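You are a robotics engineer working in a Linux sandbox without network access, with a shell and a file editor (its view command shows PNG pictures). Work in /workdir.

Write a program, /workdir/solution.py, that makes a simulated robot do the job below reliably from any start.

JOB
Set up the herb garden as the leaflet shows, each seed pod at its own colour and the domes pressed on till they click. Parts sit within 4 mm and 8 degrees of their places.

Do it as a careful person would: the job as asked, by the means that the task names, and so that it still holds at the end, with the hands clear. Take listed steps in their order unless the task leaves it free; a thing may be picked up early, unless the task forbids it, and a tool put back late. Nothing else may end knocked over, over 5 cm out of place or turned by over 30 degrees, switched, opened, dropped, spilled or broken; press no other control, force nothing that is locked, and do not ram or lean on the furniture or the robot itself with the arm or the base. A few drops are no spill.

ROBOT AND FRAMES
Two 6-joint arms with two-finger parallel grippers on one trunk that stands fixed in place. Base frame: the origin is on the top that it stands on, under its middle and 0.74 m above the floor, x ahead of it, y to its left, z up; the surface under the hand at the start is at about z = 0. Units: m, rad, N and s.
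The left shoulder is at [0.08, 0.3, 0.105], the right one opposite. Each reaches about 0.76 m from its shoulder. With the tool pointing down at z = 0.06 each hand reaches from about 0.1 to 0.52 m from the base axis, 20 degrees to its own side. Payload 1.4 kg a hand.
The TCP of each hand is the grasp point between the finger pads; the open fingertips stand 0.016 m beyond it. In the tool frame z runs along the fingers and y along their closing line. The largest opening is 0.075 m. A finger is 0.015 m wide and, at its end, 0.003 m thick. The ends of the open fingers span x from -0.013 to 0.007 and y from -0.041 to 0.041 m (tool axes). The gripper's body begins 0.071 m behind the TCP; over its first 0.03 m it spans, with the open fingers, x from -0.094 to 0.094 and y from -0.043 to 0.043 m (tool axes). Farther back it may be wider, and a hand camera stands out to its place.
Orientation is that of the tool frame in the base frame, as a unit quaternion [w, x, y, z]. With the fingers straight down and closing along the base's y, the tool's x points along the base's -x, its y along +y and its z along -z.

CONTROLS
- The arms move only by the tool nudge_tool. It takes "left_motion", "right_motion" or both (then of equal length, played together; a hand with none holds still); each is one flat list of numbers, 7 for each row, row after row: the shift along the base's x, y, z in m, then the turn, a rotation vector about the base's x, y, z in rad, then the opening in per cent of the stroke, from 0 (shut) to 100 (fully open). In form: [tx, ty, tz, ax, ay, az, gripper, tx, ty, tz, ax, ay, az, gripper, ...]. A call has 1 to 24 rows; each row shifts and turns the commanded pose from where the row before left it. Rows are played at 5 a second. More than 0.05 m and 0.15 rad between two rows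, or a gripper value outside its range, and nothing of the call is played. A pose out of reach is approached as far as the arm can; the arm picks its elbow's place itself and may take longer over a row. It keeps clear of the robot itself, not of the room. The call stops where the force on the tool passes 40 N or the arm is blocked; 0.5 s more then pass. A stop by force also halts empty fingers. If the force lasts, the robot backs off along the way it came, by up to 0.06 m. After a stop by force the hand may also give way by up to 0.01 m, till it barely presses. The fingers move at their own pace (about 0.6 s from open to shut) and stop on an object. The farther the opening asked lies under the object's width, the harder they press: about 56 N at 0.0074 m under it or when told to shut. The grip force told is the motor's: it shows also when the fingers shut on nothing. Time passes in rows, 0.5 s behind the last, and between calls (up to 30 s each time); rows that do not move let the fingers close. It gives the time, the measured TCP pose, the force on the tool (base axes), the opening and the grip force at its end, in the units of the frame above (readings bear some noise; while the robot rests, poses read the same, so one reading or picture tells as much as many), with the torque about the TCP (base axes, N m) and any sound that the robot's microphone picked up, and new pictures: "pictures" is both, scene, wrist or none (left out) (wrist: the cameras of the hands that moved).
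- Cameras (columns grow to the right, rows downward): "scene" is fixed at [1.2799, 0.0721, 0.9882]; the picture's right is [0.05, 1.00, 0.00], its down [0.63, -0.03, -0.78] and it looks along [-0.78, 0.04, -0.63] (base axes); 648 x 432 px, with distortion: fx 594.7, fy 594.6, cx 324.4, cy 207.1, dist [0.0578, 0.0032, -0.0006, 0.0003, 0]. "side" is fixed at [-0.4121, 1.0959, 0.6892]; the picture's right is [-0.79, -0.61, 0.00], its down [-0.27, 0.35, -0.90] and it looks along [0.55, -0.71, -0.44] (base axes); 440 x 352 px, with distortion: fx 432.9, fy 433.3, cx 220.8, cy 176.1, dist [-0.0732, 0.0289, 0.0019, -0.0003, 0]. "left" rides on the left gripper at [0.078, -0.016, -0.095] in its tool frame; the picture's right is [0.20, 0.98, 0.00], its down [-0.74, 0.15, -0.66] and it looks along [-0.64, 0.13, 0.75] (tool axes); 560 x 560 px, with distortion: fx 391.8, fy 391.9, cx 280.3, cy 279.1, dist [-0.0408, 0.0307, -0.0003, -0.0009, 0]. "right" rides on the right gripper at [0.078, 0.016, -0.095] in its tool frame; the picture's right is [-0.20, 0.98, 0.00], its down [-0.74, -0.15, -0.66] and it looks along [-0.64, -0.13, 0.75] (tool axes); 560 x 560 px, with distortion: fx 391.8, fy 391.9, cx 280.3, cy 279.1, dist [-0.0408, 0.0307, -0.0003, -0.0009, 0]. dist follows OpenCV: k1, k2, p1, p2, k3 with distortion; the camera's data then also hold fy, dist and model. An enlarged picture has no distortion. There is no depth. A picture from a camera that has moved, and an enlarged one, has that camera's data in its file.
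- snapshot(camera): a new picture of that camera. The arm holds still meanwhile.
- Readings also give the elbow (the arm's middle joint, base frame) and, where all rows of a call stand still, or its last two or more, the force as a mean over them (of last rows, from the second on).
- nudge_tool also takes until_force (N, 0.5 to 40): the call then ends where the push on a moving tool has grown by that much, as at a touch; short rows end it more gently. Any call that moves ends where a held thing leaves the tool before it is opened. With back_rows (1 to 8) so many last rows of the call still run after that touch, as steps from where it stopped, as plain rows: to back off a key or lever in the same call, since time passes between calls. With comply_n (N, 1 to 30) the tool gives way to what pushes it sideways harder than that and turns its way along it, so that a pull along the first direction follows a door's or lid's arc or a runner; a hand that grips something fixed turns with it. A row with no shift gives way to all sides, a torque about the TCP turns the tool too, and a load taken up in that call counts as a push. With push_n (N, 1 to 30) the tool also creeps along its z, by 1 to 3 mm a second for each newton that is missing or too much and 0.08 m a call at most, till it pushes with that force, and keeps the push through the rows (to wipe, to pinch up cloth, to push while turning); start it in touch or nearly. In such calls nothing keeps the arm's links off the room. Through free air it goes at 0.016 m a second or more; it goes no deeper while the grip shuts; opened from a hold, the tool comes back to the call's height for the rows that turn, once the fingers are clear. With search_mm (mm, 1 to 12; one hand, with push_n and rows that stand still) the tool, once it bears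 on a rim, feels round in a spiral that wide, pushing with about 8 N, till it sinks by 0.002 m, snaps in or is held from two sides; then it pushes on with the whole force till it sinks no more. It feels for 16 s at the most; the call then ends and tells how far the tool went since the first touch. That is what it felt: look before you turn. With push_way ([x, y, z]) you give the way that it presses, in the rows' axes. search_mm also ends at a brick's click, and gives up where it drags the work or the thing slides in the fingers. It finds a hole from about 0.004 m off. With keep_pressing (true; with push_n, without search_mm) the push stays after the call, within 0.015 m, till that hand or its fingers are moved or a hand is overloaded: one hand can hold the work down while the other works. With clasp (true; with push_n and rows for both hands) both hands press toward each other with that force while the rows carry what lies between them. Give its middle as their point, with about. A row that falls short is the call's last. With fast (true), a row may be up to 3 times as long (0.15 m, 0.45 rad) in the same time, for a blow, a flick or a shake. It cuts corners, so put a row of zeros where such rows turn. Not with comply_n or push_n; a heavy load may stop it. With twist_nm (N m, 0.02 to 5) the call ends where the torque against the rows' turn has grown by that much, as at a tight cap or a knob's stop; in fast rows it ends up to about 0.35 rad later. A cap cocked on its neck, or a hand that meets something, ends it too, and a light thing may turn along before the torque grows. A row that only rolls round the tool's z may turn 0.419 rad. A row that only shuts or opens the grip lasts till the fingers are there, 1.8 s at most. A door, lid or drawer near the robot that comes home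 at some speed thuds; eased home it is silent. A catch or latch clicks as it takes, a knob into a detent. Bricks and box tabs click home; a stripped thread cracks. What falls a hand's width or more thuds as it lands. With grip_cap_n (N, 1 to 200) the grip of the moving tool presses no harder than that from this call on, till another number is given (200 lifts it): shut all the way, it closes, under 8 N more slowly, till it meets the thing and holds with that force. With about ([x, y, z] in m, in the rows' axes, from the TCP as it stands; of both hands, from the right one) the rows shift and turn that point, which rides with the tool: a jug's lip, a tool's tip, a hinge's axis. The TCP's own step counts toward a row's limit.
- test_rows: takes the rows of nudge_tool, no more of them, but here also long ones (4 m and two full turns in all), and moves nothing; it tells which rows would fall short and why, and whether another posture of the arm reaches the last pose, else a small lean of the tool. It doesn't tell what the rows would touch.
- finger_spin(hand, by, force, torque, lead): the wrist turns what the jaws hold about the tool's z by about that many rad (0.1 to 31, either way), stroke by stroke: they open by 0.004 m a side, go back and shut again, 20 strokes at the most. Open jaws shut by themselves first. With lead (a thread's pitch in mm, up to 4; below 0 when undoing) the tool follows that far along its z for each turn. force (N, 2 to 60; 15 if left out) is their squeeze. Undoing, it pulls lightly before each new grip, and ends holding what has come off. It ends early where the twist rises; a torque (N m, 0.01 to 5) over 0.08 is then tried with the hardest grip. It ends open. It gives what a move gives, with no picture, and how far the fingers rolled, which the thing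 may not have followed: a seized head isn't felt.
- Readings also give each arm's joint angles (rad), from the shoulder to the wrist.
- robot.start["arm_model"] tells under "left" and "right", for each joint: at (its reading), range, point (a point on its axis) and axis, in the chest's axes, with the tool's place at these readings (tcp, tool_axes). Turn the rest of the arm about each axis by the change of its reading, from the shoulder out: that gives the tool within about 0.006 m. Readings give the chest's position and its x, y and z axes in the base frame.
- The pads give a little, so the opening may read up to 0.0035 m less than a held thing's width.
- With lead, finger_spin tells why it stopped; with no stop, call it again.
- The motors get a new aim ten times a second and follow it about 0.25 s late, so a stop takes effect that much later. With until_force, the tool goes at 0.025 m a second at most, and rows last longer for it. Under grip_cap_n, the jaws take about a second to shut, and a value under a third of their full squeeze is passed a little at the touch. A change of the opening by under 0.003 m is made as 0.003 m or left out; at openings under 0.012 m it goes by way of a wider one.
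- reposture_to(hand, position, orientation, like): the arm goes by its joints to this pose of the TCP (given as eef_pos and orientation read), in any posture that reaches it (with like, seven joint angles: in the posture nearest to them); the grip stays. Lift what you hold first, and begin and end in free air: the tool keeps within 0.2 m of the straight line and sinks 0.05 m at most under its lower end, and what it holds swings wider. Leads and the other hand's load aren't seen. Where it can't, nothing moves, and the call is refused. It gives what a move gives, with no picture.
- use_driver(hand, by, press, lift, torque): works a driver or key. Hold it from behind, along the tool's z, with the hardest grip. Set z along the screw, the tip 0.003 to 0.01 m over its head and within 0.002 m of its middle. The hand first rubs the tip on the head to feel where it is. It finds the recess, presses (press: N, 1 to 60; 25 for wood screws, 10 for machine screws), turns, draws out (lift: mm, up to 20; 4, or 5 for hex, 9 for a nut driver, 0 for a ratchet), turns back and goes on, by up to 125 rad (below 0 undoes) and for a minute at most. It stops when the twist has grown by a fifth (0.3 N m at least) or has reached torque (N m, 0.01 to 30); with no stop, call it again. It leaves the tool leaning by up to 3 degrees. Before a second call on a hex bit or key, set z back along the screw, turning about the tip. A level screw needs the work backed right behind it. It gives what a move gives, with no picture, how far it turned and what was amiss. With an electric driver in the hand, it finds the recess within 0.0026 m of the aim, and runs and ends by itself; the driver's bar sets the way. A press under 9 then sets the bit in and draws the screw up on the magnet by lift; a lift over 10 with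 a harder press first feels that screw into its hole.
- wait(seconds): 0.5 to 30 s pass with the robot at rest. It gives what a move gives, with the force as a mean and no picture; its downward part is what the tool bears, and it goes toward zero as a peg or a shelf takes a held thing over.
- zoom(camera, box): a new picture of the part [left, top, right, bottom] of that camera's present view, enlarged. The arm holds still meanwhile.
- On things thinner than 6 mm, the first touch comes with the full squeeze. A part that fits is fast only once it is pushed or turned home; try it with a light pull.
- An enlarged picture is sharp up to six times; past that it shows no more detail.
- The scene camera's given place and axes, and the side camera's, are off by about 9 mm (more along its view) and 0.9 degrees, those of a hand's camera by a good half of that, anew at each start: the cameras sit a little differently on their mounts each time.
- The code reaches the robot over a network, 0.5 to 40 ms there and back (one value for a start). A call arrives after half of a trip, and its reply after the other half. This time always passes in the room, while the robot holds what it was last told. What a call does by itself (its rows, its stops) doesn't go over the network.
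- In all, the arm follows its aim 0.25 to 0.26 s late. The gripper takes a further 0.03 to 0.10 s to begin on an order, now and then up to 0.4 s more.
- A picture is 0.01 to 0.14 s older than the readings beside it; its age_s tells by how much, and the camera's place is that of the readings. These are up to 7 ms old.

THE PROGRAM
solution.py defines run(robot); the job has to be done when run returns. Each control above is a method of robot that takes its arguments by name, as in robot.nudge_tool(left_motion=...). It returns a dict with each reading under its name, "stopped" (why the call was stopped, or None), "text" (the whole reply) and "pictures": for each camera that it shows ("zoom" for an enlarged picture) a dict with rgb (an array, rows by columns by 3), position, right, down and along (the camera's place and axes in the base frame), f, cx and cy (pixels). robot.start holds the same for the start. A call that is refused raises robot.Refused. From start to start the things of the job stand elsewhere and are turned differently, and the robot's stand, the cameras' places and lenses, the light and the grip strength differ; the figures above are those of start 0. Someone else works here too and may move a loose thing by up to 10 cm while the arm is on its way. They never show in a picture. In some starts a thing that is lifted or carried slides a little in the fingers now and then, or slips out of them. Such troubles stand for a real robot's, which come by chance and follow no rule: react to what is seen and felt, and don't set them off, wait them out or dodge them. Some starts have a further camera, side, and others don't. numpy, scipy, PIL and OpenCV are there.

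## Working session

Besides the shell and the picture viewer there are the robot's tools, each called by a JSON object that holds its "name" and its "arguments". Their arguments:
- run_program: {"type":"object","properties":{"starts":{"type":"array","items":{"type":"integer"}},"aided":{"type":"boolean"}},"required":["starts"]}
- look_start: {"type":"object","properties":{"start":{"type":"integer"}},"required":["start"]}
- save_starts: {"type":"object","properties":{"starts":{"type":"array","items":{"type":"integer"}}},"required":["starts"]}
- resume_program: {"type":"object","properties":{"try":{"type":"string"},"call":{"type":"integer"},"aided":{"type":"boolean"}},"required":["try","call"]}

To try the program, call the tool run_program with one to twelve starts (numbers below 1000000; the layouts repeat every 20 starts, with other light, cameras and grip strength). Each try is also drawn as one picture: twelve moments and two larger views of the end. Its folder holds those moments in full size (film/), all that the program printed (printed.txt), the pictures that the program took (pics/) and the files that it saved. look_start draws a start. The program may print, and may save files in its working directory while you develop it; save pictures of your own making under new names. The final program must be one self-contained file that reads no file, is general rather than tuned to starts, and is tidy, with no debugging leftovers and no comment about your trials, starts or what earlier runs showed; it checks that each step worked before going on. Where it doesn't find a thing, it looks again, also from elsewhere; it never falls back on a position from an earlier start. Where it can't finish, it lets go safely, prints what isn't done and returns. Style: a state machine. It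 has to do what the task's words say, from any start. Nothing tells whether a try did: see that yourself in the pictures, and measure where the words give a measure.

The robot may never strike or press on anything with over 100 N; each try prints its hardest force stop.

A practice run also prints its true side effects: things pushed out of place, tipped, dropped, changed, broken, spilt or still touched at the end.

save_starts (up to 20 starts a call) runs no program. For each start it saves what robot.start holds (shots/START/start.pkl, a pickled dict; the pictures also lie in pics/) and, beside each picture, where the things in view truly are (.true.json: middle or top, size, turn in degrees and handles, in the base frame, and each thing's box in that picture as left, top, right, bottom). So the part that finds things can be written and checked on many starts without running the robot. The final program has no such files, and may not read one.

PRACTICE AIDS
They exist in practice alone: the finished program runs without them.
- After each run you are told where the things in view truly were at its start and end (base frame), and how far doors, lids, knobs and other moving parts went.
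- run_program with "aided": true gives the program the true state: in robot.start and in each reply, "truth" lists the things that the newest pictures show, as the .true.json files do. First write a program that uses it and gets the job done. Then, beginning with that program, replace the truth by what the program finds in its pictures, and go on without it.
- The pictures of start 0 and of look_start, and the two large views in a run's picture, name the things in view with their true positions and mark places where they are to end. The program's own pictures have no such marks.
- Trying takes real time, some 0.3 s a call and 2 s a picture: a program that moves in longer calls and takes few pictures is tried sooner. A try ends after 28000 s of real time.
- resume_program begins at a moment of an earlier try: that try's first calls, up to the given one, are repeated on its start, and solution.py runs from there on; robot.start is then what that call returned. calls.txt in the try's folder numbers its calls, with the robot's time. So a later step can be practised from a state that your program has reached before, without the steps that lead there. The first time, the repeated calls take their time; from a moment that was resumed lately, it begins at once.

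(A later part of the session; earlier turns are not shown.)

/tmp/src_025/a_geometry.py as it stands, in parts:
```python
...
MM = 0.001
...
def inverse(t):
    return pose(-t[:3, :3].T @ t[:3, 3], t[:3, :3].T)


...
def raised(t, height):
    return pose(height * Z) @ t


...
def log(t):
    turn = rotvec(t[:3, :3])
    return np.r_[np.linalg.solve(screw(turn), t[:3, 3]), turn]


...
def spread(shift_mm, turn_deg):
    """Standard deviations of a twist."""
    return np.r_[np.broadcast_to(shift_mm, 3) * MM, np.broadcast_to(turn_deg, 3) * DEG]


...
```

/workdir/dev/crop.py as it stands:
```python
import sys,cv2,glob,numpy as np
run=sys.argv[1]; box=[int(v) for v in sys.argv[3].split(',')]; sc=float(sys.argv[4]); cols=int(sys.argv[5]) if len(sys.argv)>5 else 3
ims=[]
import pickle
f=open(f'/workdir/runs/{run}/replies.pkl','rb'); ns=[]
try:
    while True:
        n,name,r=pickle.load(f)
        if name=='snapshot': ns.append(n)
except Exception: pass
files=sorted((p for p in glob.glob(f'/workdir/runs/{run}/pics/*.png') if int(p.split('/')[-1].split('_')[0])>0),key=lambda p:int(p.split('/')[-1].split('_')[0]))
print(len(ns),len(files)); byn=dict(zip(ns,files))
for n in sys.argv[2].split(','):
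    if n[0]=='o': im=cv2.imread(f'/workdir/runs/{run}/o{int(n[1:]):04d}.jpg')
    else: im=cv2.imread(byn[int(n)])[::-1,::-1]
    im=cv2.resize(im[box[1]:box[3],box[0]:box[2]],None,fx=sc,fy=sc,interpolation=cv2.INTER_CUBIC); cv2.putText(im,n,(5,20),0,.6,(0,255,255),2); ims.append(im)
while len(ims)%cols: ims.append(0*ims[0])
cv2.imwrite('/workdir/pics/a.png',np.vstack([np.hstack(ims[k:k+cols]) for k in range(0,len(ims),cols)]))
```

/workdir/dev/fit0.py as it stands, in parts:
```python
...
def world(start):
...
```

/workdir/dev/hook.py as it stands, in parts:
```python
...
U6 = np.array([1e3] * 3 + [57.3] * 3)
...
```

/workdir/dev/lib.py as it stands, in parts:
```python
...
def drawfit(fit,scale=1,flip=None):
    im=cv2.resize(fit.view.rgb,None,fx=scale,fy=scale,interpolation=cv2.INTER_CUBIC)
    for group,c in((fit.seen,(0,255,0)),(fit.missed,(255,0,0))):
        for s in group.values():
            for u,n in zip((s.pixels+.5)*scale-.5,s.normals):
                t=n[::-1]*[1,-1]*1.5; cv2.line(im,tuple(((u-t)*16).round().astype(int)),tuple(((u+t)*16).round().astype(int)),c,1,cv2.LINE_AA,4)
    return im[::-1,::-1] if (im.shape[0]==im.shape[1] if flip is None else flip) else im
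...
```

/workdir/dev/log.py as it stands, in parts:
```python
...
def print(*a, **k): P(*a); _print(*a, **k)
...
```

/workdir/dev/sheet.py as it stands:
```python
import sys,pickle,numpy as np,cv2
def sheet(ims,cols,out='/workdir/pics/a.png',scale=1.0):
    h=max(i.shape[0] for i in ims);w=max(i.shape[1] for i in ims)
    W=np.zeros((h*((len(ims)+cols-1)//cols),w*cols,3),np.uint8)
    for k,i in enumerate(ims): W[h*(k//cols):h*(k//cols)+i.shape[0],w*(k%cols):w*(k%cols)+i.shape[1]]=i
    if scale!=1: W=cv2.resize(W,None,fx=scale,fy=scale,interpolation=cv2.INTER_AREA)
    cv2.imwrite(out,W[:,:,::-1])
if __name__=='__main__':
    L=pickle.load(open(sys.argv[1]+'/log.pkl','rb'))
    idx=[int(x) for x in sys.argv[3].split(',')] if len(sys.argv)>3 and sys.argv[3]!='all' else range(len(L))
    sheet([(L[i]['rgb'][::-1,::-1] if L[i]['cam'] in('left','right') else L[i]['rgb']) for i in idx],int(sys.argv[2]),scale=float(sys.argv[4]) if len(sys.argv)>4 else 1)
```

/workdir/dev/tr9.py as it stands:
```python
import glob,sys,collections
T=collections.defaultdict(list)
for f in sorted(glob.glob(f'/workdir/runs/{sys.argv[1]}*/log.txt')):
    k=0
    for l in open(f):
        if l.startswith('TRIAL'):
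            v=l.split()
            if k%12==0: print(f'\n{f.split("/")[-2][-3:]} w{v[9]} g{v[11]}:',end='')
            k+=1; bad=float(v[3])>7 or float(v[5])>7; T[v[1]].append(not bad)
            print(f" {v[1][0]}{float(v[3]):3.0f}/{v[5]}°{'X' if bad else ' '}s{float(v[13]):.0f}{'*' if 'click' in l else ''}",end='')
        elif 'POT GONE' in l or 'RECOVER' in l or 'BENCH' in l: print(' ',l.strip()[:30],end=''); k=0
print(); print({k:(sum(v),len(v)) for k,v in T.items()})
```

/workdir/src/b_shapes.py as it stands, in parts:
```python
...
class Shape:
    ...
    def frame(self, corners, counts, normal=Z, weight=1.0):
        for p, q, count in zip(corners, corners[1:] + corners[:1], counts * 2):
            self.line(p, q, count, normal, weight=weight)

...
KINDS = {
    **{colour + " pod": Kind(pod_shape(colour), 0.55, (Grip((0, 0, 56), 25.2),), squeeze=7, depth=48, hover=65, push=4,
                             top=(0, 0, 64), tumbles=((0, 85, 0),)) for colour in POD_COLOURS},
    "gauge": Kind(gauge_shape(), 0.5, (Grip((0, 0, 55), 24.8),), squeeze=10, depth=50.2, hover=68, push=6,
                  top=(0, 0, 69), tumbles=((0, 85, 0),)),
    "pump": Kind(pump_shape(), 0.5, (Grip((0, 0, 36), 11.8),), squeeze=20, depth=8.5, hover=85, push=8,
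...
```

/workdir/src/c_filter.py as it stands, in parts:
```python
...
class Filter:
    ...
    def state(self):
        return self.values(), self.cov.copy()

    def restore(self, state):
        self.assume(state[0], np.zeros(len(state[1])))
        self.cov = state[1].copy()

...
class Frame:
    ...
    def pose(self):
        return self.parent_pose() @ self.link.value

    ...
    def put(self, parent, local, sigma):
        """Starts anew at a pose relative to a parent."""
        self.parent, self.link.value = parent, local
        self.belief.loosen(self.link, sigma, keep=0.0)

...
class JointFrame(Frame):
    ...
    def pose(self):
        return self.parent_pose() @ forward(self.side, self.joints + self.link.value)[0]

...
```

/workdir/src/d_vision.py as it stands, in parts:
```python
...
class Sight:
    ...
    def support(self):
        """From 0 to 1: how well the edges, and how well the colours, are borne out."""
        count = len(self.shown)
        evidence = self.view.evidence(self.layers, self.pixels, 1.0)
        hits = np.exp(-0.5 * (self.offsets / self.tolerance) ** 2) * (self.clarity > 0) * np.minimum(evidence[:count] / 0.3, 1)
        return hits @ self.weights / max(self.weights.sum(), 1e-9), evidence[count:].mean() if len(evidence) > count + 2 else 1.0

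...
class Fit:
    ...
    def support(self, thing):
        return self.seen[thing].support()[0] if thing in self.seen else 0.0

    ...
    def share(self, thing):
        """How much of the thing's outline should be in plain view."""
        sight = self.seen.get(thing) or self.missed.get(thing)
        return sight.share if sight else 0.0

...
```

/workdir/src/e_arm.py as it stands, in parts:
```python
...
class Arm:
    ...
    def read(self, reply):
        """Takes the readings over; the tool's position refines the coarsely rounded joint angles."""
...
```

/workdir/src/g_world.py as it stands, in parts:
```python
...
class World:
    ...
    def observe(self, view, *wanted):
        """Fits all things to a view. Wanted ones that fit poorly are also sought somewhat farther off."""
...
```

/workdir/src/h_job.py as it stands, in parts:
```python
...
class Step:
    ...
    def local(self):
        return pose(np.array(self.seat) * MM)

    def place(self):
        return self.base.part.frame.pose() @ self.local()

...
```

{"name": "run_program", "arguments": {"starts": [101,112,114,116,108]}}

```text
start 101: the program ran to its end; ended at 691 s after 428 calls; force stops 0; side effects: none; picture: runs/033_start101/film.png
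truly, at the start (base frame, m): herb garden tank middle [0.324, 0.176, 0.053], turned -89.0 degrees; water pump middle [0.463, -0.06, 0.043], turned -90.0 degrees; growing deck middle [0.318, 0.411, 0.03], turned 1.0 degrees; water gauge middle [0.463, -0.15, 0.039], turned -90.0 degrees; net pot middle [0.385, -0.042, 0.033], turned -90.0 degrees; basil seed pod middle [0.309, -0.166, 0.036], turned -90.0 degrees; net pot middle [0.385, -0.104, 0.033], turned -90.0 degrees; thyme seed pod middle [0.309, -0.042, 0.036], turned -90.0 degrees; net pot middle [0.385, -0.166, 0.033], turned -90.0 degrees; dill seed pod middle [0.309, -0.228, 0.036], turned -90.0 degrees; net pot middle [0.385, -0.228, 0.033], turned -90.0 degrees; chive seed pod middle [0.309, -0.104, 0.036], turned -90.0 degrees; lamp post middle [0.463, -0.228, 0.077], turned -90.0 degrees; grow lamp middle [0.316, 0.545, 0.033], turned -179.0 degrees; pod dome middle [0.235, -0.042, 0.037], turned -90.0 degrees; pod dome middle [0.235, -0.104, 0.037], turned -90.0 degrees
truly, at the end (base frame, m): herb garden tank middle [0.324, 0.176, 0.053], turned -89.0 degrees; water pump middle [0.463, -0.06, 0.043], turned -90.0 degrees; growing deck middle [0.31, 0.175, 0.08], turned -89.0 degrees; water gauge middle [0.463, -0.15, 0.039], turned -90.0 degrees; net pot middle [0.293, 0.271, 0.059], turned -16.0 degrees; basil seed pod middle [0.309, -0.166, 0.036], turned -90.0 degrees; net pot middle [0.294, 0.141, 0.059], turned -87.0 degrees; thyme seed pod middle [0.309, -0.042, 0.036], turned -90.0 degrees; net pot middle [0.385, -0.166, 0.033], turned -90.0 degrees; dill seed pod middle [0.309, -0.228, 0.036], turned -90.0 degrees; net pot middle [0.385, -0.228, 0.033], turned -90.0 degrees; chive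 seed pod middle [0.309, -0.104, 0.036], turned -90.0 degrees; lamp post middle [0.463, -0.228, 0.077], turned -90.0 degrees; grow lamp middle [0.316, 0.545, 0.033], turned -179.0 degrees; pod dome middle [0.293, 0.271, 0.097], turned -29.0 degrees; pod dome middle [0.294, 0.141, 0.097], turned -34.0 degrees
The herb garden is set up.

start 112: the program ran to its end; ended at 526 s after 328 calls; force stops 0; side effects: none; picture: runs/033_start112/film.png
truly, at the start (base frame, m): herb garden tank middle [0.325, 0.159, 0.053], turned -95.0 degrees; water pump middle [0.463, -0.06, 0.043], turned -90.0 degrees; growing deck middle [0.337, 0.376, 0.03], turned 1.0 degrees; water gauge middle [0.463, -0.15, 0.039], turned -90.0 degrees; net pot middle [0.385, -0.042, 0.033], turned -90.0 degrees; basil seed pod middle [0.309, -0.166, 0.036], turned -90.0 degrees; net pot middle [0.385, -0.104, 0.033], turned -90.0 degrees; thyme seed pod middle [0.309, -0.042, 0.036], turned -90.0 degrees; net pot middle [0.385, -0.166, 0.033], turned -90.0 degrees; dill seed pod middle [0.309, -0.228, 0.036], turned -90.0 degrees; net pot middle [0.385, -0.228, 0.033], turned -90.0 degrees; chive seed pod middle [0.309, -0.104, 0.036], turned -90.0 degrees; lamp post middle [0.463, -0.228, 0.077], turned -90.0 degrees; grow lamp middle [0.334, 0.511, 0.033], turned -179.0 degrees; pod dome middle [0.235, -0.042, 0.037], turned -90.0 degrees; pod dome middle [0.235, -0.104, 0.037], turned -90.0 degrees
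truly, at the end (base frame, m): herb garden tank middle [0.325, 0.159, 0.053], turned -95.0 degrees; water pump middle [0.463, -0.06, 0.043], turned -90.0 degrees; growing deck middle [0.311, 0.16, 0.08], turned -95.0 degrees; water gauge middle [0.463, -0.15, 0.039], turned -90.0 degrees; net pot middle [0.303, 0.257, 0.059], turned -15.0 degrees; basil seed pod middle [0.309, -0.166, 0.036], turned -90.0 degrees; net pot middle [0.291, 0.13, 0.059], turned -81.0 degrees; thyme seed pod middle [0.309, -0.042, 0.036], turned -90.0 degrees; net pot middle [0.385, -0.166, 0.033], turned -90.0 degrees; dill seed pod middle [0.309, -0.228, 0.036], turned -90.0 degrees; net pot middle [0.385, -0.228, 0.033], turned -90.0 degrees; chive seed pod middle [0.309, -0.104, 0.036], turned -90.0 degrees; lamp post middle [0.463, -0.228, 0.077], turned -90.0 degrees; grow lamp middle [0.334, 0.511, 0.033], turned -179.0 degrees; pod dome middle [0.303, 0.257, 0.097], turned -22.0 degrees; pod dome middle [0.291, 0.13, 0.097], turned -36.0 degrees
The herb garden is set up.

start 114: the program ran to its end; ended at 561 s after 343 calls; force stops 0; side effects: none; picture: runs/033_start114/film.png
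truly, at the start (base frame, m): herb garden tank middle [0.346, 0.149, 0.053], turned -92.0 degrees; water pump middle [0.463, -0.06, 0.043], turned -90.0 degrees; growing deck middle [0.324, 0.36, 0.03], turned 0.0 degrees; water gauge middle [0.463, -0.15, 0.039], turned -90.0 degrees; net pot middle [0.385, -0.042, 0.033], turned -90.0 degrees; basil seed pod middle [0.309, -0.166, 0.036], turned -90.0 degrees; net pot middle [0.385, -0.104, 0.033], turned -90.0 degrees; thyme seed pod middle [0.309, -0.042, 0.036], turned -90.0 degrees; net pot middle [0.385, -0.166, 0.033], turned -90.0 degrees; dill seed pod middle [0.309, -0.228, 0.036], turned -90.0 degrees; net pot middle [0.385, -0.228, 0.033], turned -90.0 degrees; chive seed pod middle [0.309, -0.104, 0.036], turned -90.0 degrees; lamp post middle [0.463, -0.228, 0.077], turned -90.0 degrees; grow lamp middle [0.325, 0.494, 0.033], turned 180.0 degrees; pod dome middle [0.235, -0.042, 0.037], turned -90.0 degrees; pod dome middle [0.235, -0.104, 0.037], turned -90.0 degrees
truly, at the end (base frame, m): herb garden tank middle [0.346, 0.149, 0.053], turned -92.0 degrees; water pump middle [0.463, -0.06, 0.043], turned -90.0 degrees; growing deck middle [0.332, 0.148, 0.08], turned -92.0 degrees; water gauge middle [0.463, -0.15, 0.039], turned -90.0 degrees; net pot middle [0.318, 0.245, 0.059], turned -14.0 degrees; basil seed pod middle [0.309, -0.166, 0.036], turned -90.0 degrees; net pot middle [0.315, 0.116, 0.059], turned -81.0 degrees; thyme seed pod middle [0.309, -0.042, 0.036], turned -90.0 degrees; net pot middle [0.385, -0.166, 0.033], turned -90.0 degrees; dill seed pod middle [0.309, -0.228, 0.036], turned -90.0 degrees; net pot middle [0.385, -0.228, 0.033], turned -90.0 degrees; chive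 seed pod middle [0.309, -0.104, 0.036], turned -90.0 degrees; lamp post middle [0.463, -0.228, 0.077], turned -90.0 degrees; grow lamp middle [0.325, 0.494, 0.033], turned 180.0 degrees; pod dome middle [0.318, 0.245, 0.097], turned -18.0 degrees; pod dome middle [0.315, 0.116, 0.097], turned -33.0 degrees
The herb garden is set up.

start 116: the program ran to its end; ended at 922 s after 609 calls; force stops 0; side effects: none; picture: runs/033_start116/film.png
truly, at the start (base frame, m): herb garden tank middle [0.346, 0.17, 0.053], turned -93.0 degrees; water pump middle [0.463, -0.06, 0.043], turned -90.0 degrees; growing deck middle [0.337, 0.384, 0.03], turned 1.0 degrees; water gauge middle [0.463, -0.15, 0.039], turned -90.0 degrees; net pot middle [0.385, -0.042, 0.033], turned -90.0 degrees; basil seed pod middle [0.309, -0.166, 0.036], turned -90.0 degrees; net pot middle [0.385, -0.104, 0.033], turned -90.0 degrees; thyme seed pod middle [0.309, -0.042, 0.036], turned -90.0 degrees; net pot middle [0.385, -0.166, 0.033], turned -90.0 degrees; dill seed pod middle [0.309, -0.228, 0.036], turned -90.0 degrees; net pot middle [0.385, -0.228, 0.033], turned -90.0 degrees; chive seed pod middle [0.309, -0.104, 0.036], turned -90.0 degrees; lamp post middle [0.463, -0.228, 0.077], turned -90.0 degrees; grow lamp middle [0.334, 0.519, 0.033], turned -179.0 degrees; pod dome middle [0.235, -0.042, 0.037], turned -90.0 degrees; pod dome middle [0.235, -0.104, 0.037], turned -90.0 degrees
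truly, at the end (base frame, m): herb garden tank middle [0.346, 0.17, 0.053], turned -93.0 degrees; water pump middle [0.463, -0.06, 0.043], turned -90.0 degrees; growing deck middle [0.331, 0.17, 0.08], turned -93.0 degrees; water gauge middle [0.463, -0.15, 0.039], turned -90.0 degrees; net pot middle [0.32, 0.267, 0.059], turned -8.0 degrees; basil seed pod middle [0.309, -0.166, 0.036], turned -90.0 degrees; net pot middle [0.314, 0.138, 0.059], turned -87.0 degrees; thyme seed pod middle [0.309, -0.042, 0.036], turned -90.0 degrees; net pot middle [0.385, -0.166, 0.033], turned -90.0 degrees; dill seed pod middle [0.309, -0.228, 0.036], turned -90.0 degrees; net pot middle [0.385, -0.228, 0.033], turned -90.0 degrees; chive seed pod middle [0.309, -0.104, 0.036], turned -90.0 degrees; lamp post middle [0.463, -0.228, 0.077], turned -90.0 degrees; grow lamp middle [0.334, 0.519, 0.033], turned -179.0 degrees; pod dome middle [0.32, 0.267, 0.097], turned -19.0 degrees; pod dome middle [0.314, 0.138, 0.097], turned -35.0 degrees
The herb garden is set up.

start 108: the program ran to its end; ended at 1106 s after 722 calls; force stops 0; side effects: none; picture: runs/033_start108/film.png
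truly, at the start (base frame, m): herb garden tank middle [0.34, 0.167, 0.053], turned -99.0 degrees; water pump middle [0.463, -0.06, 0.043], turned -90.0 degrees; growing deck middle [0.306, 0.405, 0.03], turned -3.0 degrees; water gauge middle [0.463, -0.15, 0.039], turned -90.0 degrees; net pot middle [0.385, -0.042, 0.033], turned -90.0 degrees; basil seed pod middle [0.309, -0.166, 0.036], turned -90.0 degrees; net pot middle [0.385, -0.104, 0.033], turned -90.0 degrees; thyme seed pod middle [0.309, -0.042, 0.036], turned -90.0 degrees; net pot middle [0.385, -0.166, 0.033], turned -90.0 degrees; dill seed pod middle [0.309, -0.228, 0.036], turned -90.0 degrees; net pot middle [0.385, -0.228, 0.033], turned -90.0 degrees; chive seed pod middle [0.309, -0.104, 0.036], turned -90.0 degrees; lamp post middle [0.463, -0.228, 0.077], turned -90.0 degrees; grow lamp middle [0.313, 0.539, 0.033], turned 177.0 degrees; pod dome middle [0.235, -0.042, 0.037], turned -90.0 degrees; pod dome middle [0.235, -0.104, 0.037], turned -90.0 degrees
truly, at the end (base frame, m): herb garden tank middle [0.34, 0.167, 0.053], turned -99.0 degrees; water pump middle [0.463, -0.06, 0.043], turned -90.0 degrees; growing deck middle [0.326, 0.169, 0.08], turned -99.0 degrees; water gauge middle [0.463, -0.15, 0.039], turned -90.0 degrees; net pot middle [0.324, 0.266, 0.059], turned -3.0 degrees; basil seed pod middle [0.309, -0.166, 0.036], turned -90.0 degrees; net pot middle [0.306, 0.14, 0.059], turned -93.0 degrees; thyme seed pod middle [0.309, -0.042, 0.036], turned -90.0 degrees; net pot middle [0.385, -0.166, 0.033], turned -90.0 degrees; dill seed pod middle [0.309, -0.228, 0.036], turned -90.0 degrees; net pot middle [0.385, -0.228, 0.033], turned -90.0 degrees; chive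 seed pod middle [0.309, -0.104, 0.036], turned -90.0 degrees; lamp post middle [0.463, -0.228, 0.077], turned -90.0 degrees; grow lamp middle [0.313, 0.539, 0.033], turned 177.0 degrees; pod dome middle [0.324, 0.266, 0.097], turned -24.0 degrees; pod dome middle [0.306, 0.14, 0.097], turned -40.0 degrees
The herb garden is set up.
```

```bash
cd /workdir; python dev/tr9.py 033; grep -c 'hook calls 0' runs/033*/log.txt
```

```text
101 w62.3 g0: n  7/13°Xs0 s  3/1° s1 h  5/2° s0 r  8/1°Xs2 n  7/11°Xs0  POT GONE
101 w61.6 g0: n  1/2° s0 s  0/4° s1 h  3/0° s0 r  9/9°Xs2  POT GONE
108 w61.5 g0: n  2/1° s0 s -0/5° s4 h 10/0°Xs0 r  3/0° s0 n  2/2° s0 s  0/0° s0 h  1/1° s0 r  8/2°Xs1 n  5/3° s0 s -0/1° s7 h 10/3°Xs1 r  3/0° s0
108 w61.5 g0: n  1/2° s0 s  7/0° s3 h  4/0° s0 r  7/5° s1 n  7/11°Xs0 s 16/2°Xs5 h  5/0° s0 r 13/1°Xs1 n  6/7° s0 s  0/3° s2 h 10/1°Xs1 r 11/1°Xs1
112 w62.4 g0: n  7/10°Xs0 s -0/2° s1  POT GONE
112 w61.6 g0: n  7/12°Xs0 s  8/1°Xs6  POT GONE
114 w61.5 g0: n  1/2° s0 s -1/2° s4* n  2/0° s0 s 13/3°Xs1 h  3/0° s0 r 10/1°Xs0  POT GONE
116 w61.6 g0: n  2/2° s0 s  3/1° s2 h  8/2°Xs1 r  9/2°Xs2 n  4/4° s0 s  1/1° s7 h  9/3°Xs1 r  7/1°Xs2 n  2/1° s0 s  6/3° s5  POT GONE
116 w62.4 g0: n  1/3° s0 s -0/1° s2 h  8/2°Xs1 r  8/1°Xs1 n  1/3° s0 s  4/3° s2 h  4/1° s0 r  9/2°Xs1 n  2/5° s0  POT GONE
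{'nudge': (14, 19), 'seek': (14, 17), 'hook': (7, 13), 'rosette': (3, 13)}
runs/033_start101/log.txt:0
runs/033_start108/log.txt:0
runs/033_start112/log.txt:0
runs/033_start114/log.txt:0
runs/033_start116/log.txt:0
```

```bash
cd /workdir; grep -B9 -A12 'POT GONE' runs/033_start112/log.txt | cut -c1-190; grep -h 'search' runs/033*/log.txt | cut -c1-130
```

```text
@197 tank:71/4 dome:80/7 hand [ 2.9 -1.4 1.1 -9.1 -6.4 0.6] seat [-0.4 1.1 1. -0.7 0.2 0.5]
settle [1.2 1. ]
@200 tank:79/3 dome:79/8 hand [ 0.1 1.3 -0.8 0.6 -0.8 -0.7] seat [-0.6 1.2 1.2 -0.5 0.5 0.5]
#202 grip_c=7 F [0 0 0] w 45.3 g 10 z 103.8
@203 tank:75/3 dome:78/6 hand [-0.6 -0. 0. -0.1 -0.6 -0.7] seat [-0.7 0.5 1.2 -0.3 -0.2 0.5]
@206 tank:80/4 dome:60/9 hand [-1.1 0. 0.6 -0.1 0.2 -0.7] seat [ 1.5 -1.1 16.9 0.6 0. 0.4]
settle [0.8 0.4]
@209 tank:80/5 dome:58/9 hand [-1.1 0. 0.7 -0.2 0.1 -0.7] seat [-0.3 -0.2 16.6 -0.1 -0.1 -0.1]
@210 tank:75/5 dome:58/9 hand [-1.1 0. 0.7 -0.2 0.1 -0.7] seat [-0.4 -0.2 16.6 -0.1 -0.1 -0.1]
POT GONE
#213 until_=12 F [4 0 2] w 45.3 g 10 z 108.6
@214 tank:76/3 dome:77/7 hand [-1.1 0. 0.7 -0.3 0.2 -0.6] seat [-0.7 3.3 5. -0.9 -0.2 -0.3]
#215 push_n=4 F [3 0 7] w 45.3 g 11 z 103.1
@216 tank:76/3 dome:78/6 hand [-1.1 0.1 0.7 -0.3 0.4 -0.6] seat [-0.6 1.3 0.3 -1.8 -0.3 -0.4]
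RELEASE 216
CHECK 219
@220 tank:77/4 dome:76/8 hand [-2.1 0. 41. -0.1 0.7 -1. ] seat [-0.7 1.5 0.8 -1.3 0.1 -0.4]
PRESS 220
#225 grip_c=10 F [0 0 0] w 0.0 g 4 z 159.3
@226 tank:81/4 dome:86/7 hand [15.5 0.3 54.1 -0.9 4. -8.8] seat [-0.6 1.4 0.7 -0.9 0.5 -0.4]
settle [1.6 0.8]
@229 tank:87/4 dome:87/7 hand [13.2 -1.8 41.3 -0.9 5.6 -8.6] seat [-0.6 1.4 0.7 -0.6 0.8 -0.4]
--
settle [0.3 0.5 0.9 0.4]
#292 until_=12 F [ 7 -5 2] w 45.9 g 8 z 114.9
#293 push_n=4 search=3 !! the left tool went since the first touch: [-0.0013, 0.0011, -0.0054] stopped in row 6 (left hand): it sank and bears again, or is held from two sides; the comma F [
@295 tank:73/4 dome:82/8 hand [ 4.7 -0.5 -9.2 -1.7 -11.7 -1.4] seat [ 0.1 -0.2 8.4 -0.7 0.4 0.8]
TRIAL seek h 8.4 lean 1 Fz 0 w 45.8 g 7 slide 6.2 0.8
@298 tank:76/5 dome:88/9 hand [ 4. -0.2 -8.7 -0.8 -10. -1.5] seat [-0.2 -1.8 18.8 0.9 1.4 -0.2]
settle [0.3]
@300 tank:74/5 dome:90/9 hand [ 3.9 -0.1 -8.8 -0.7 -9.7 -1.5] seat [-0.3 -0. 16.8 0.6 0.2 0.2]
@301 tank:76/5 dome:90/9 hand [ 3.9 -0.1 -8.8 -0.6 -9.5 -1.5] seat [-0.3 0. 16.9 0.7 0.3 0.2]
POT GONE
#304 until_=12 F [ 3 -2 1] w 45.6 g 7 z 100.5
@305 tank:73/4 dome:76/7 hand [ 4.1 0.1 -9.3 -0.2 -9.8 -1.6] seat [-0.7 1.4 6. -1.6 0.6 -0.1]
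#306 push_n=4 F [ 4 -2 7] w 45.6 g 7 z 99.1
@307 tank:73/4 dome:82/7 hand [ 4. 0. -9.5 -0.2 -9.9 -1.6] seat [-2.1 3.2 5.2 -2.9 0.1 -0. ]
RELEASE 307
CHECK 310
@311 tank:72/5 dome:83/8 hand [ 1.5 -0.3 30.5 0.3 -10.4 -1.6] seat [-2.8 4.3 4.9 -2.7 0.7 0. ]
@315 dome:79/8 hand [ -1.8 -5.4 98.9 -0.6 4.4 -75.1] seat [-1.5 3.9 3.2 -1.9 0.4 0. ]
PRESS 315
#318 grip_c=10 F [1 1 0] w 0.0 g 44 z 161.8
@319 tank:81/5 dome:85/8 hand [15.4 -0.3 55.2 -1.9 -0.6 -9.2] seat [-2. 3.6 1.8 -0.3 -0.2 0. ]
settle [0.7]
#194 push_n=4 search=3 !! the left tool went since the first touch: [-0.0001, -0.0003, -0.0018] F [0 0 8] w 46.4 g 8 z 103.2
#346 push_n=4 search=3 !! the left tool went since the first touch: [0.0004, -0.0002, -0.0019] F [-2 2 6] w 45.6 g 8 z 102.7
#187 push_n=4 search=3 !! the left tool went since the first touch: [0.0003, 0.0007, -0.0052] stopped in row 6 (left hand): it san
#280 push_n=4 search=3 !! the left tool went since the first touch: [0.0005, 0.0002, -0.0105] stopped in row 6 (left hand): it san
#344 push_n=4 search=3 !! the left tool went since the first touch: [0.0006, 0.0005, -0.0077] stopped in row 6 (left hand): it san
#463 push_n=4 search=3 !! the left tool went since the first touch: [0.0024, -0.0016, -0.0075] stopped in row 6 (left hand): it sa
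#552 push_n=4 search=3 !! the left tool went since the first touch: [0.0009, -0.0004, -0.0056] stopped in row 6 (left hand): it sa
#644 push_n=4 search=3 !! the left tool went since the first touch: [0.0006, -0.0002, -0.0023] F [0 1 8] w 45.6 g 9 z 93.8
#193 push_n=4 search=3 !! the left tool went since the first touch: [0.0, -0.0003, -0.0003] F [4 1 9] w 48.0 g 9 z 104.4
#293 push_n=4 search=3 !! the left tool went since the first touch: [-0.0013, 0.0011, -0.0054] stopped in row 6 (left hand): it sa
#205 push_n=4 search=3 !! the left tool went since the first touch: [-0.0003, 0.0003, -0.0017] heard: snap stopped in row 6 (left 
#275 push_n=4 search=3 !! the left tool went since the first touch: [0.0002, 0.0002, -0.0022] F [-1 -1 7] w 46.2 g 10 z 112.7
#185 push_n=4 search=3 !! the left tool went since the first touch: [0.0, 0.0001, -0.007] stopped in row 6 (left hand): it sank an
#257 push_n=4 search=3 !! the left tool went since the first touch: [-0.0016, -0.0003, -0.0099] stopped in row 6 (left hand): it s
#345 push_n=4 search=3 !! the left tool went since the first touch: [0.0001, -0.0007, -0.0067] F [ 1 -1 7] w 45.5 g 8 z 105.1
#430 push_n=4 search=3 !! the left tool went since the first touch: [0.0009, -0.0005, -0.0061] stopped in row 6 (left hand): it sa
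#518 push_n=4 search=3 !! the left tool went since the first touch: [0.0015, 0.0006, -0.0087] stopped in row 6 (left hand): it san
```

```bash
cd /workdir; python dev/crop.py 031_start112 o611,o614,o617,o619,o622,o624 0,0,560,560 0.9 2>&1 | tail -1; ls runs/031_start112/o06[0-3]* | tr '\n' ' '; python dev/crop.py 031_start112 o611,o614,o617,o619,o624,o628 0,0,560,560 0.9
```

```text
TypeError: 'NoneType' object is not subscriptable
runs/031_start112/o0603.jpg runs/031_start112/o0611.jpg runs/031_start112/o0614.jpg runs/031_start112/o0617.jpg runs/031_start112/o0619.jpg runs/031_start112/o0624.jpg runs/031_start112/o0628.jpg runs/031_start112/o0631.jpg runs/031_start112/o0635.jpg runs/031_start112/o0637.jpg 247 247
```

View /workdir/pics/a.png

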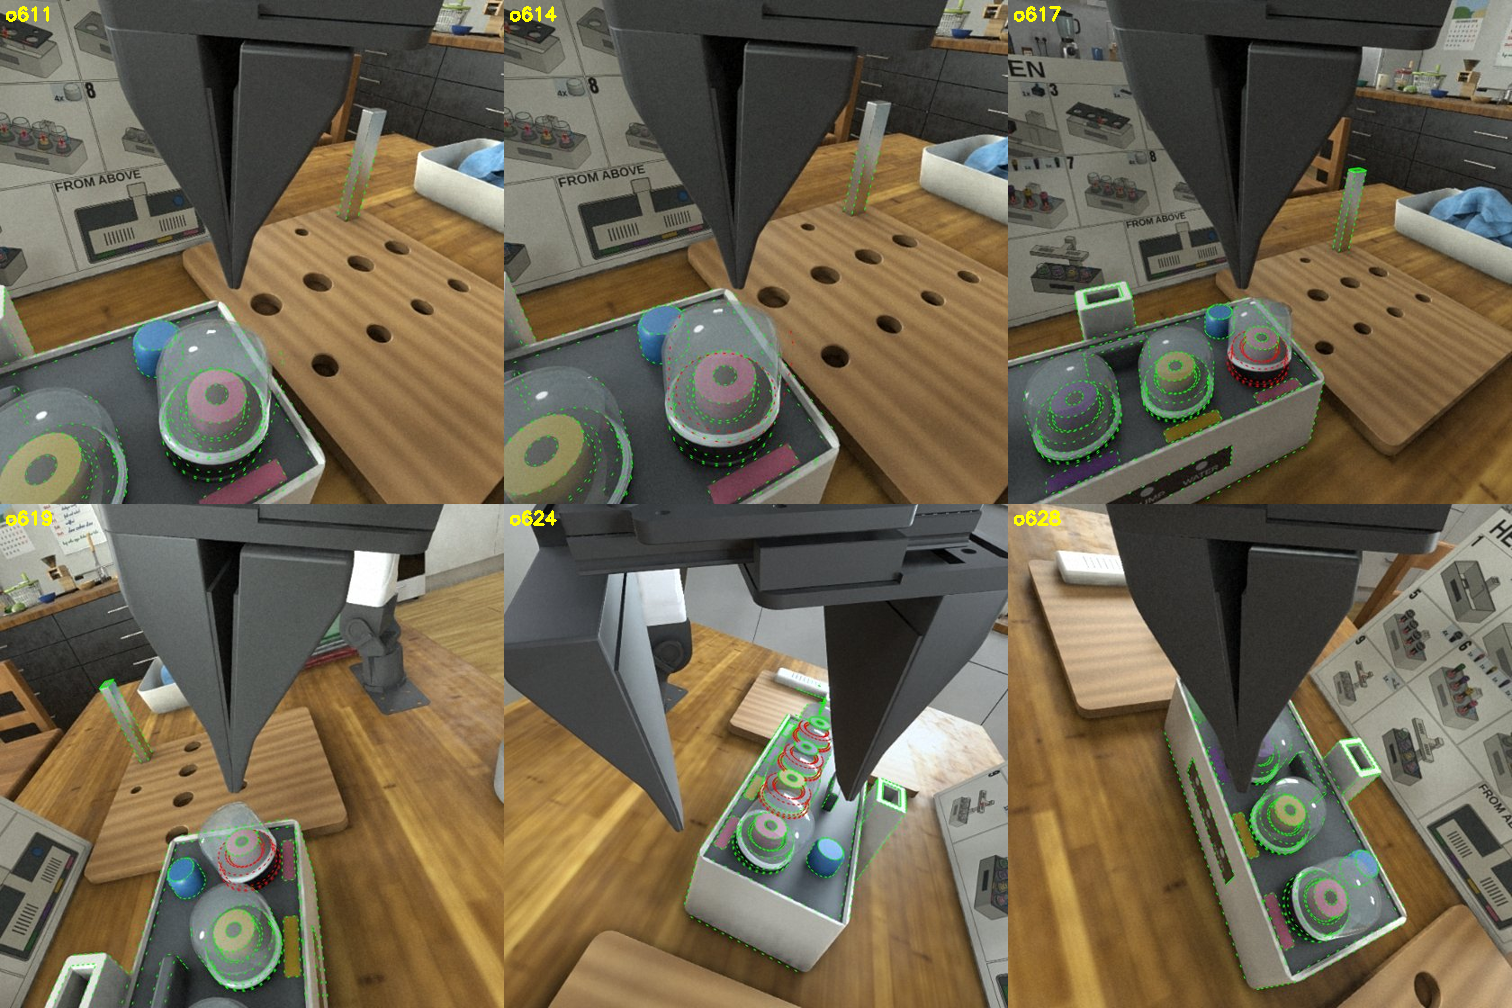

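```bash
cd /workdir; cat dev/lib.py; cat dev/sub.py; sed -n 260,388p src/d_vision.py; sed -n 1,172p src/c_filter.py | grep -n -A12 -E 'def (put|pin|hang_on|loosen)'
```

```text
import sys,glob,pickle,json,time
sys.path.insert(0,'/workdir/dev')
from sheet import sheet
for _f in sorted(glob.glob('/workdir/src/*.py')): exec(compile(open(_f).read(),_f,'exec'))
exec(open('/workdir/dev/hook.py').read())
def drawfit(fit,scale=1,flip=None):
    im=cv2.resize(fit.view.rgb,None,fx=scale,fy=scale,interpolation=cv2.INTER_CUBIC)
    for group,c in((fit.seen,(0,255,0)),(fit.missed,(255,0,0))):
        for s in group.values():
            for u,n in zip((s.pixels+.5)*scale-.5,s.normals):
                t=n[::-1]*[1,-1]*1.5; cv2.line(im,tuple(((u-t)*16).round().astype(int)),tuple(((u+t)*16).round().astype(int)),c,1,cv2.LINE_AA,4)
    return im[::-1,::-1] if (im.shape[0]==im.shape[1] if flip is None else flip) else im
def report(fit):
    return ' '.join(f"{'' if g is fit.seen else '!'}{t.kind.split()[0]}:{s.support()[0]:.2f}/{s.support()[1]:.1f}/{s.share:.1f}" for g in(fit.seen,fit.missed) for t,s in g.items())
def xyzh(T): return np.r_[T[:3,3]*1e3,heading(T)/DEG].round().astype(int)
class Fake:
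    def __init__(s,start): s.start=pickle.load(open(f'/workdir/shots/{start}/start.pkl','rb'))
def sub(f,a,b,n=1):
    f=f if '/' in f else next(p for p in __import__('glob').glob('/workdir/src/*.py') if p.split('/')[-1].startswith(f))
    s=open(f).read(); assert s.count(a)>=1,(f,a); assert n==0 or s.count(a)==1,('many',f,a); open(f,'w').write(s.replace(a,b))
def between(f,a,b,new):
    f=f if '/' in f else next(p for p in __import__('glob').glob('/workdir/src/*.py') if p.split('/')[-1].startswith(f))
    s=open(f).read(); i=s.index(a); j=s.index(b,i+1) if b else len(s); open(f,'w').write(s[:i]+new+s[j:])
        for sight in self.sights:
            sight.choose_points(solids)
        self.sights = [sight for sight in self.sights if sight.amount > 12 and sight.share > 0.08]

    def linearised(self):
        jacobian = np.vstack([sight.thing.frame.jacobian_from(self.view.camera) for sight in self.sights])
        reach = self.belief.cov @ jacobian.T
        return jacobian, reach, np.tile(self.SLACK ** 2, len(self.sights))

    def locate(self):
        """A coarse search: first for all things together, then for each one within what doubt is left."""
        jacobian, reach, _ = self.linearised()
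        variances, axes = np.linalg.eigh(jacobian @ reach)
        keep = variances > 1e-12
        roots = (axes[:, keep] * np.sqrt(variances[keep])).reshape(len(self.sights), 6, -1)
        for sight in self.sights:
            sight.project()
        best, ways = search(self.sights, roots)
        self.step = reach @ (axes[:, keep] / np.sqrt(variances[keep])) @ best
        self.belief.assume(self.prior, self.step)
        for sight, root in zip(self.sights, roots):
            rest = root - 0.9 * root @ ways.T @ ways
            sight.project()
            sight.slack = rest @ search([sight], [rest])[0]

    def refine(self, reach_in_tolerances):
        if not self.sights:
            return
        for sight in self.sights:
            sight.project()
            sight.match(reach_in_tolerances)
        jacobian, reach, slack = self.linearised()
        doubt = jacobian @ reach + np.diag(slack)
        start = jacobian @ self.step + np.concatenate([sight.slack for sight in self.sights])
        size, change = len(start), np.zeros(len(start))
        information, pull = np.zeros((size, size)), np.zeros(size)
        for _ in range(5):
            for k, sight in zip(range(0, size, 6), self.sights):
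                information[k:k + 6, k:k + 6], pull[k:k + 6] = sight.normal_equations(change[k:k + 6])
            system = np.eye(size) + information @ doubt
            weights = np.linalg.solve(system, information @ start + pull)
            change = doubt @ weights - start
        self.step, self.gained = reach @ weights, reach @ np.linalg.solve(system, information) @ reach.T
        self.belief.assume(self.prior, self.step)
        for sight, part in zip(self.sights, (slack * weights).reshape(-1, 6)):
            sight.slack = part

    def drop_unsupported(self):
        for sight in self.sights:
            sight.project()
            sight.match(2.5)
        self.missed = {sight.thing: sight for sight in self.sights if not sight.borne_out()}
        self.sights = [sight for sight in self.sights if sight.thing not in self.missed]


class Scan:
    """Searches a view for a shape that rests in some attitude. A place is a row of x, y, z and heading."""

    def __init__(self, shape, view, rest, headings):
        self.shape, self.view, self.rest, self.headings = shape, view, rest, headings
        self.camera = view.camera.pose()
        points = apply(rest, shape.points())
        self.middle, self.radius = shape.extent()
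        self.swing = np.hypot(*points[:, :2].T).max()
        self.step = np.clip(self.radius / 8, 6 * MM, 12 * MM)

    def pose(self, place):
        return pose(place[:3], rot(Z, place[3])) @ self.rest

    def score(self, places, shape, blur, edges=True):
        """From 0 to 1 for each place. Every colour of the shape has to be there, and so has its outline."""
        if len(places) > 4000:
            parts = np.array_split(places, len(places) // 4000 + 1)
            return np.concatenate([self.score(part, shape, blur, edges) for part in parts])
        view, turns = self.view, Rotation.from_rotvec(places[:, 3:] * Z).as_matrix()
        axes = (turns @ self.rest[:3, :3]).transpose(0, 2, 1) @ self.camera[:3, :3]
        offsets = apply(inverse(self.camera), places[:, :3] + turns @ self.rest[:3, 3])[:, None]
        eyes = -(offsets @ axes.transpose(0, 2, 1))[:, 0]
        blur *= view.focal[0] / np.median(np.linalg.norm(eyes - self.middle, axis=1))
        layers = colour_layers(shape)
        groups = (layers[:, None] == np.unique(layers)).astype(float)
        pixels = view.project(shape.spots[:, :3] @ axes + offsets)
        shown = shape.facing(eyes) & view.shows(pixels)
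        tint = (((view.evidence(layers, pixels, blur / 2) * shown) @ groups + 0.3) / (shown @ groups + 1)).prod(1)
        if not edges:
            return tint
        points, tangents, weights = shape.outline(eyes)
        seen, tangents = points @ axes + offsets, tangents @ axes
        tangents = tangents[..., :2] * seen[..., 2:] - seen[..., :2] * tangents[..., 2:]
        pixels = view.project(seen)
        shown = weights * view.shows(pixels) / np.maximum(weights.sum(1, keepdims=True), 1e-9)
        outline = (view.evidence(direction_layers(tangents), pixels, blur) * shown).sum(1) / (shown.sum(1) + 0.3)
        return outline * tint ** (0.5 / max(groups.shape[1], 1))

    def places(self, low, high, taken):
        """A grid of the places between two corners that lie in the picture, neither in nor behind the taken solids."""
        heights = np.unique(low[2] + (high[2] - low[2]) * np.array([0.2, 0.8]))
        grid = np.stack(np.meshgrid(*(np.arange(low[k], high[k], self.step) for k in (0, 1)), heights), -1).reshape(-1, 3)
        lift = Z * apply(self.rest, self.middle)[2]
        seen = apply(inverse(self.camera), grid + lift)
        grid = grid[(seen[:, 2] > 0.05) & self.view.inside(self.view.project(seen))]
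        if self.radius < 0.1:
            grid = grid[~taken.hide(self.camera[:3, 3], grid + lift, 2 * MM)]
        turns = np.arange(0, self.headings, min(1.3 * self.step / self.swing, 30 * DEG)) if self.headings else np.zeros(1)
        return np.column_stack([np.repeat(grid, len(turns), 0), np.tile(turns - self.headings / 2, len(grid))])

    def best(self, low, high, taken, count):
        """The most likely poses between two corners, with their scores."""
        places, step, seeds = self.places(low, high, taken), self.step, []
        if not len(places):
            return []
        rough = self.score(places, self.shape.thinned(20), step, edges=not len(self.shape.spots))
        places = places[np.argsort(-rough)[:2500]]
        places = places[np.argsort(-self.score(places, self.shape.thinned(70), 0.6 * step))]
        while len(places) and len(seeds) < count:
            seeds.append(places[0])
            places = places[np.linalg.norm((places - places[0]) * [1, 1, 0, self.swing], axis=1) > 3.5 * step]
        return [self.polish(seed, low[2], high[2]) for seed in seeds]

    def polish(self, place, lowest, highest):
        best, score = place[None], 0.0
        scale = np.array([1, 1, 1.3, bool(self.headings) / min(self.swing, 0.1)])
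        for size in self.step * np.array([0.7, 0.45, 0.3, 0.2]):
            places = np.repeat(best, 96 // len(best), 0)
            places = np.vstack([best, places + RANDOM.normal(size=places.shape) * size * scale])
            places[:, 2] = np.clip(places[:, 2], lowest, highest)
            scores = self.score(places, self.shape.thinned(130), max(0.7 * size, self.radius / 50))
            best, score = places[np.argsort(-scores)[:6]], scores.max()
        return score, self.pose(best[0])
33:    def loosen(self, unknown, sigma, keep=1.0, pivot=(0, 0, 0)):
34-        """Adds doubt to an unknown, with turns about a pivot; keep below 1 also forgets part of what was learnt about it."""
35-        slot, root = self.slot(unknown), adjoint(pose(pivot)) * sigma
36-        self.cov[slot] *= keep
37-        self.cov[:, slot] *= keep
38-        self.cov[slot, slot] += root @ root.T
39-
40-    def values(self):
41-        return [unknown.value for unknown in self.unknowns]
42-
43-    def state(self):
44-        return self.values(), self.cov.copy()
45-
--
89:    def hang_on(self, parent):
90-        """Changes the parent and leaves the pose and all that is known about it as they are."""
91-        belief, slot, rows = self.belief, self.belief.slot(self.link), self.jacobian_from(parent)
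92-        belief.cov[slot] = rows @ belief.cov
93-        belief.cov[:, slot] = belief.cov @ rows.T
94-        place, self.parent = self.pose(), parent
95-        self.link.value = inverse(self.parent_pose()) @ place
96-
97:    def put(self, parent, local, sigma):
98-        """Starts anew at a pose relative to a parent."""
99-        self.parent, self.link.value = parent, local
100-        self.belief.loosen(self.link, sigma, keep=0.0)
101-
102:    def pin(self, other, local, sigma, axes=np.eye(4)):
103-        """Takes it as measured that the pose relative to another frame is this one; axes lead to those of sigma."""
104-        relative = inverse(other.pose()) @ self.pose() if other else self.pose()
105-        self.belief.measure(adjoint(axes) @ self.jacobian_from(other), adjoint(axes) @ log(inverse(relative) @ local), sigma)
106-
107-    def turn_round(self):
108-        """Takes a thing that looks the same both ways to face the other way."""
109-        half_turn, slot = pose(rotation=rot(Z, np.pi)), self.belief.slot(self.link)
110-        self.link.value = self.link.value @ half_turn
111-        self.belief.cov[slot] = adjoint(half_turn) @ self.belief.cov[slot]
112-        self.belief.cov[:, slot] = self.belief.cov[:, slot] @ adjoint(half_turn).T
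113-
114-    def hangs_on(self, other):
```

```bash
cd /workdir; cat > dev/replay.py <<'E'
exec(open('/workdir/dev/lib.py').read())
from PIL import Image
class Replay:
    """pictures of a run with the job pickled at some moment"""
    def __init__(s, run, pkl):
        s.dir=f'/workdir/runs/{run}'; s.job,_,s.n=pickle.load(open(f'{s.dir}/{pkl}','rb')); s.rep={}
        for t in s.job.world.everything: t.shape=KINDS[t.kind].shape
        f=open(s.dir+'/replies.pkl','rb')
        try:
            while True: n,name,r=pickle.load(f); s.rep[n]=(name,r)
        except Exception: pass
        files=sorted((p for p in glob.glob(s.dir+'/pics/*.png') if int(p.split('/')[-1].split('_')[0])>0),key=lambda p:int(p.split('/')[-1].split('_')[0]))
        s.files=dict(zip([n for n in s.rep if s.rep[n][0]=='snapshot'],files)); s.job.rig.robot=s; s.Refused=KeyError
    def snapshot(s,camera):
        r=s.rep[s.n][1]; p=dict(r['pictures'][camera]); p['rgb']=np.array(Image.open(s.files[s.n]).convert('RGB')); return {'pictures':{camera:p}}
    def view(s,n,keep=False):
        r=s.rep[max(k for k in s.rep if k<n and s.rep[k][0]!='snapshot')][1]; s.n=n
        for a in s.job.rig.arms: a.read(r)
        name=next(iter(s.rep[n][1]['pictures'])); return s.job.rig.view(next(a for a in s.job.rig.arms if a.name==name),keep)
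E
cat > dev/t3.py <<'E'
exec(open('/workdir/dev/replay.py').read())
R=Replay('031_start112','j0657_CHOOSE.pkl'); job=R.job; w=job.world; part=job.part; step=job.step; ims=[]
for n in (659,662,666,670,673,677,679,611,614,617):
    v=R.view(n); w.observe(v); out=[]
    for sig in (spread(3,(3,3,.1)),spread(3,(7,7,.1))):
      for rep in range(2):
        st=w.belief.state(); part.frame.put(step.base.part.frame,raised(step.local(),9*MM),sig); part.found=True
        fit=w.fit(v,[part]); e=log(inverse(step.place())@part.frame.pose())*U6
        out.append(f'{fit.support(part):.2f} {e.round()[:5]}')
        im=drawfit(fit)
        w.belief.restore(st); part.found=False
    print(n,fit.share(part).round(1) if fit.share(part) else 0,*out,sep=' | '); ims.append(im)
sheet(ims,5,scale=.7)
E
python dev/t3.py
```

```text
659 | 0.9 | 0.57 [ 1.  1. 10.  4.  4.] | 0.57 [ 1.  1. 10.  4.  4.] | 0.66 [0. 1. 8. 8. 5.] | 0.64 [0. 1. 8. 8. 5.]
662 | 1.0 | 0.60 [ 1. -0.  9.  4. -1.] | 0.60 [ 1. -0.  9.  4. -1.] | 0.64 [ 0.  1.  9.  7. -0.] | 0.60 [ 0. -0.  9.  5. -1.]
666 | 0.9 | 0.54 [-1. -1.  9.  8. -2.] | 0.54 [-1. -1.  9.  7. -1.] | 0.67 [-1.  0.  9. 14. -2.] | 0.70 [-1.  0.  8. 14. -0.]
670 | 1.0 | 0.64 [ 0.  0.  9.  4. -1.] | 0.64 [ 0.  0.  9.  4. -1.] | 0.64 [ 0.  0.  9.  5. -1.] | 0.64 [ 0.  0.  9.  5. -1.]
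673 | 0.8 | 0.48 [-1.  0.  9.  6. -2.] | 0.44 [-2. -0. 10.  5. -2.] | 0.71 [-1.  1.  7. 12.  0.] | 0.68 [-1.  1.  8. 12. -0.]
677 | 0.8 | 0.54 [ 0. -0.  9.  3. -1.] | 0.52 [-0.  0.  9.  4. -1.] | 0.60 [-0.  1.  9.  7. -1.] | 0.66 [-0.  2.  8.  9. -0.]
679 | 1.0 | 0.55 [ 0. -0.  9.  3. -1.] | 0.55 [ 0. -0.  9.  3. -1.] | 0.55 [ 0.  1. 10.  5. -1.] | 0.56 [ 0.  0. 10.  4. -2.]
611 | 1.0 | 0.61 [ 0.  0. 10.  4.  1.] | 0.61 [ 0.  0. 10.  4.  1.] | 0.60 [0. 1. 9. 4. 2.] | 0.64 [ 0.  1. 10.  5.  1.]
614 | 1.0 | 0.58 [ 0.  0. 10.  3.  0.] | 0.59 [ 0.  0. 10.  3.  0.] | 0.57 [ 0.  0. 10.  3.  1.] | 0.59 [ 0.  1. 10.  6.  1.]
617 | 0.9 | 0.49 [ 0. -0.  9.  3.  3.] | 0.49 [ 0. -0.  9.  3.  3.] | 0.54 [-0.  1.  9.  6.  4.] | 0.55 [-0.  1.  9.  6.  4.]
```

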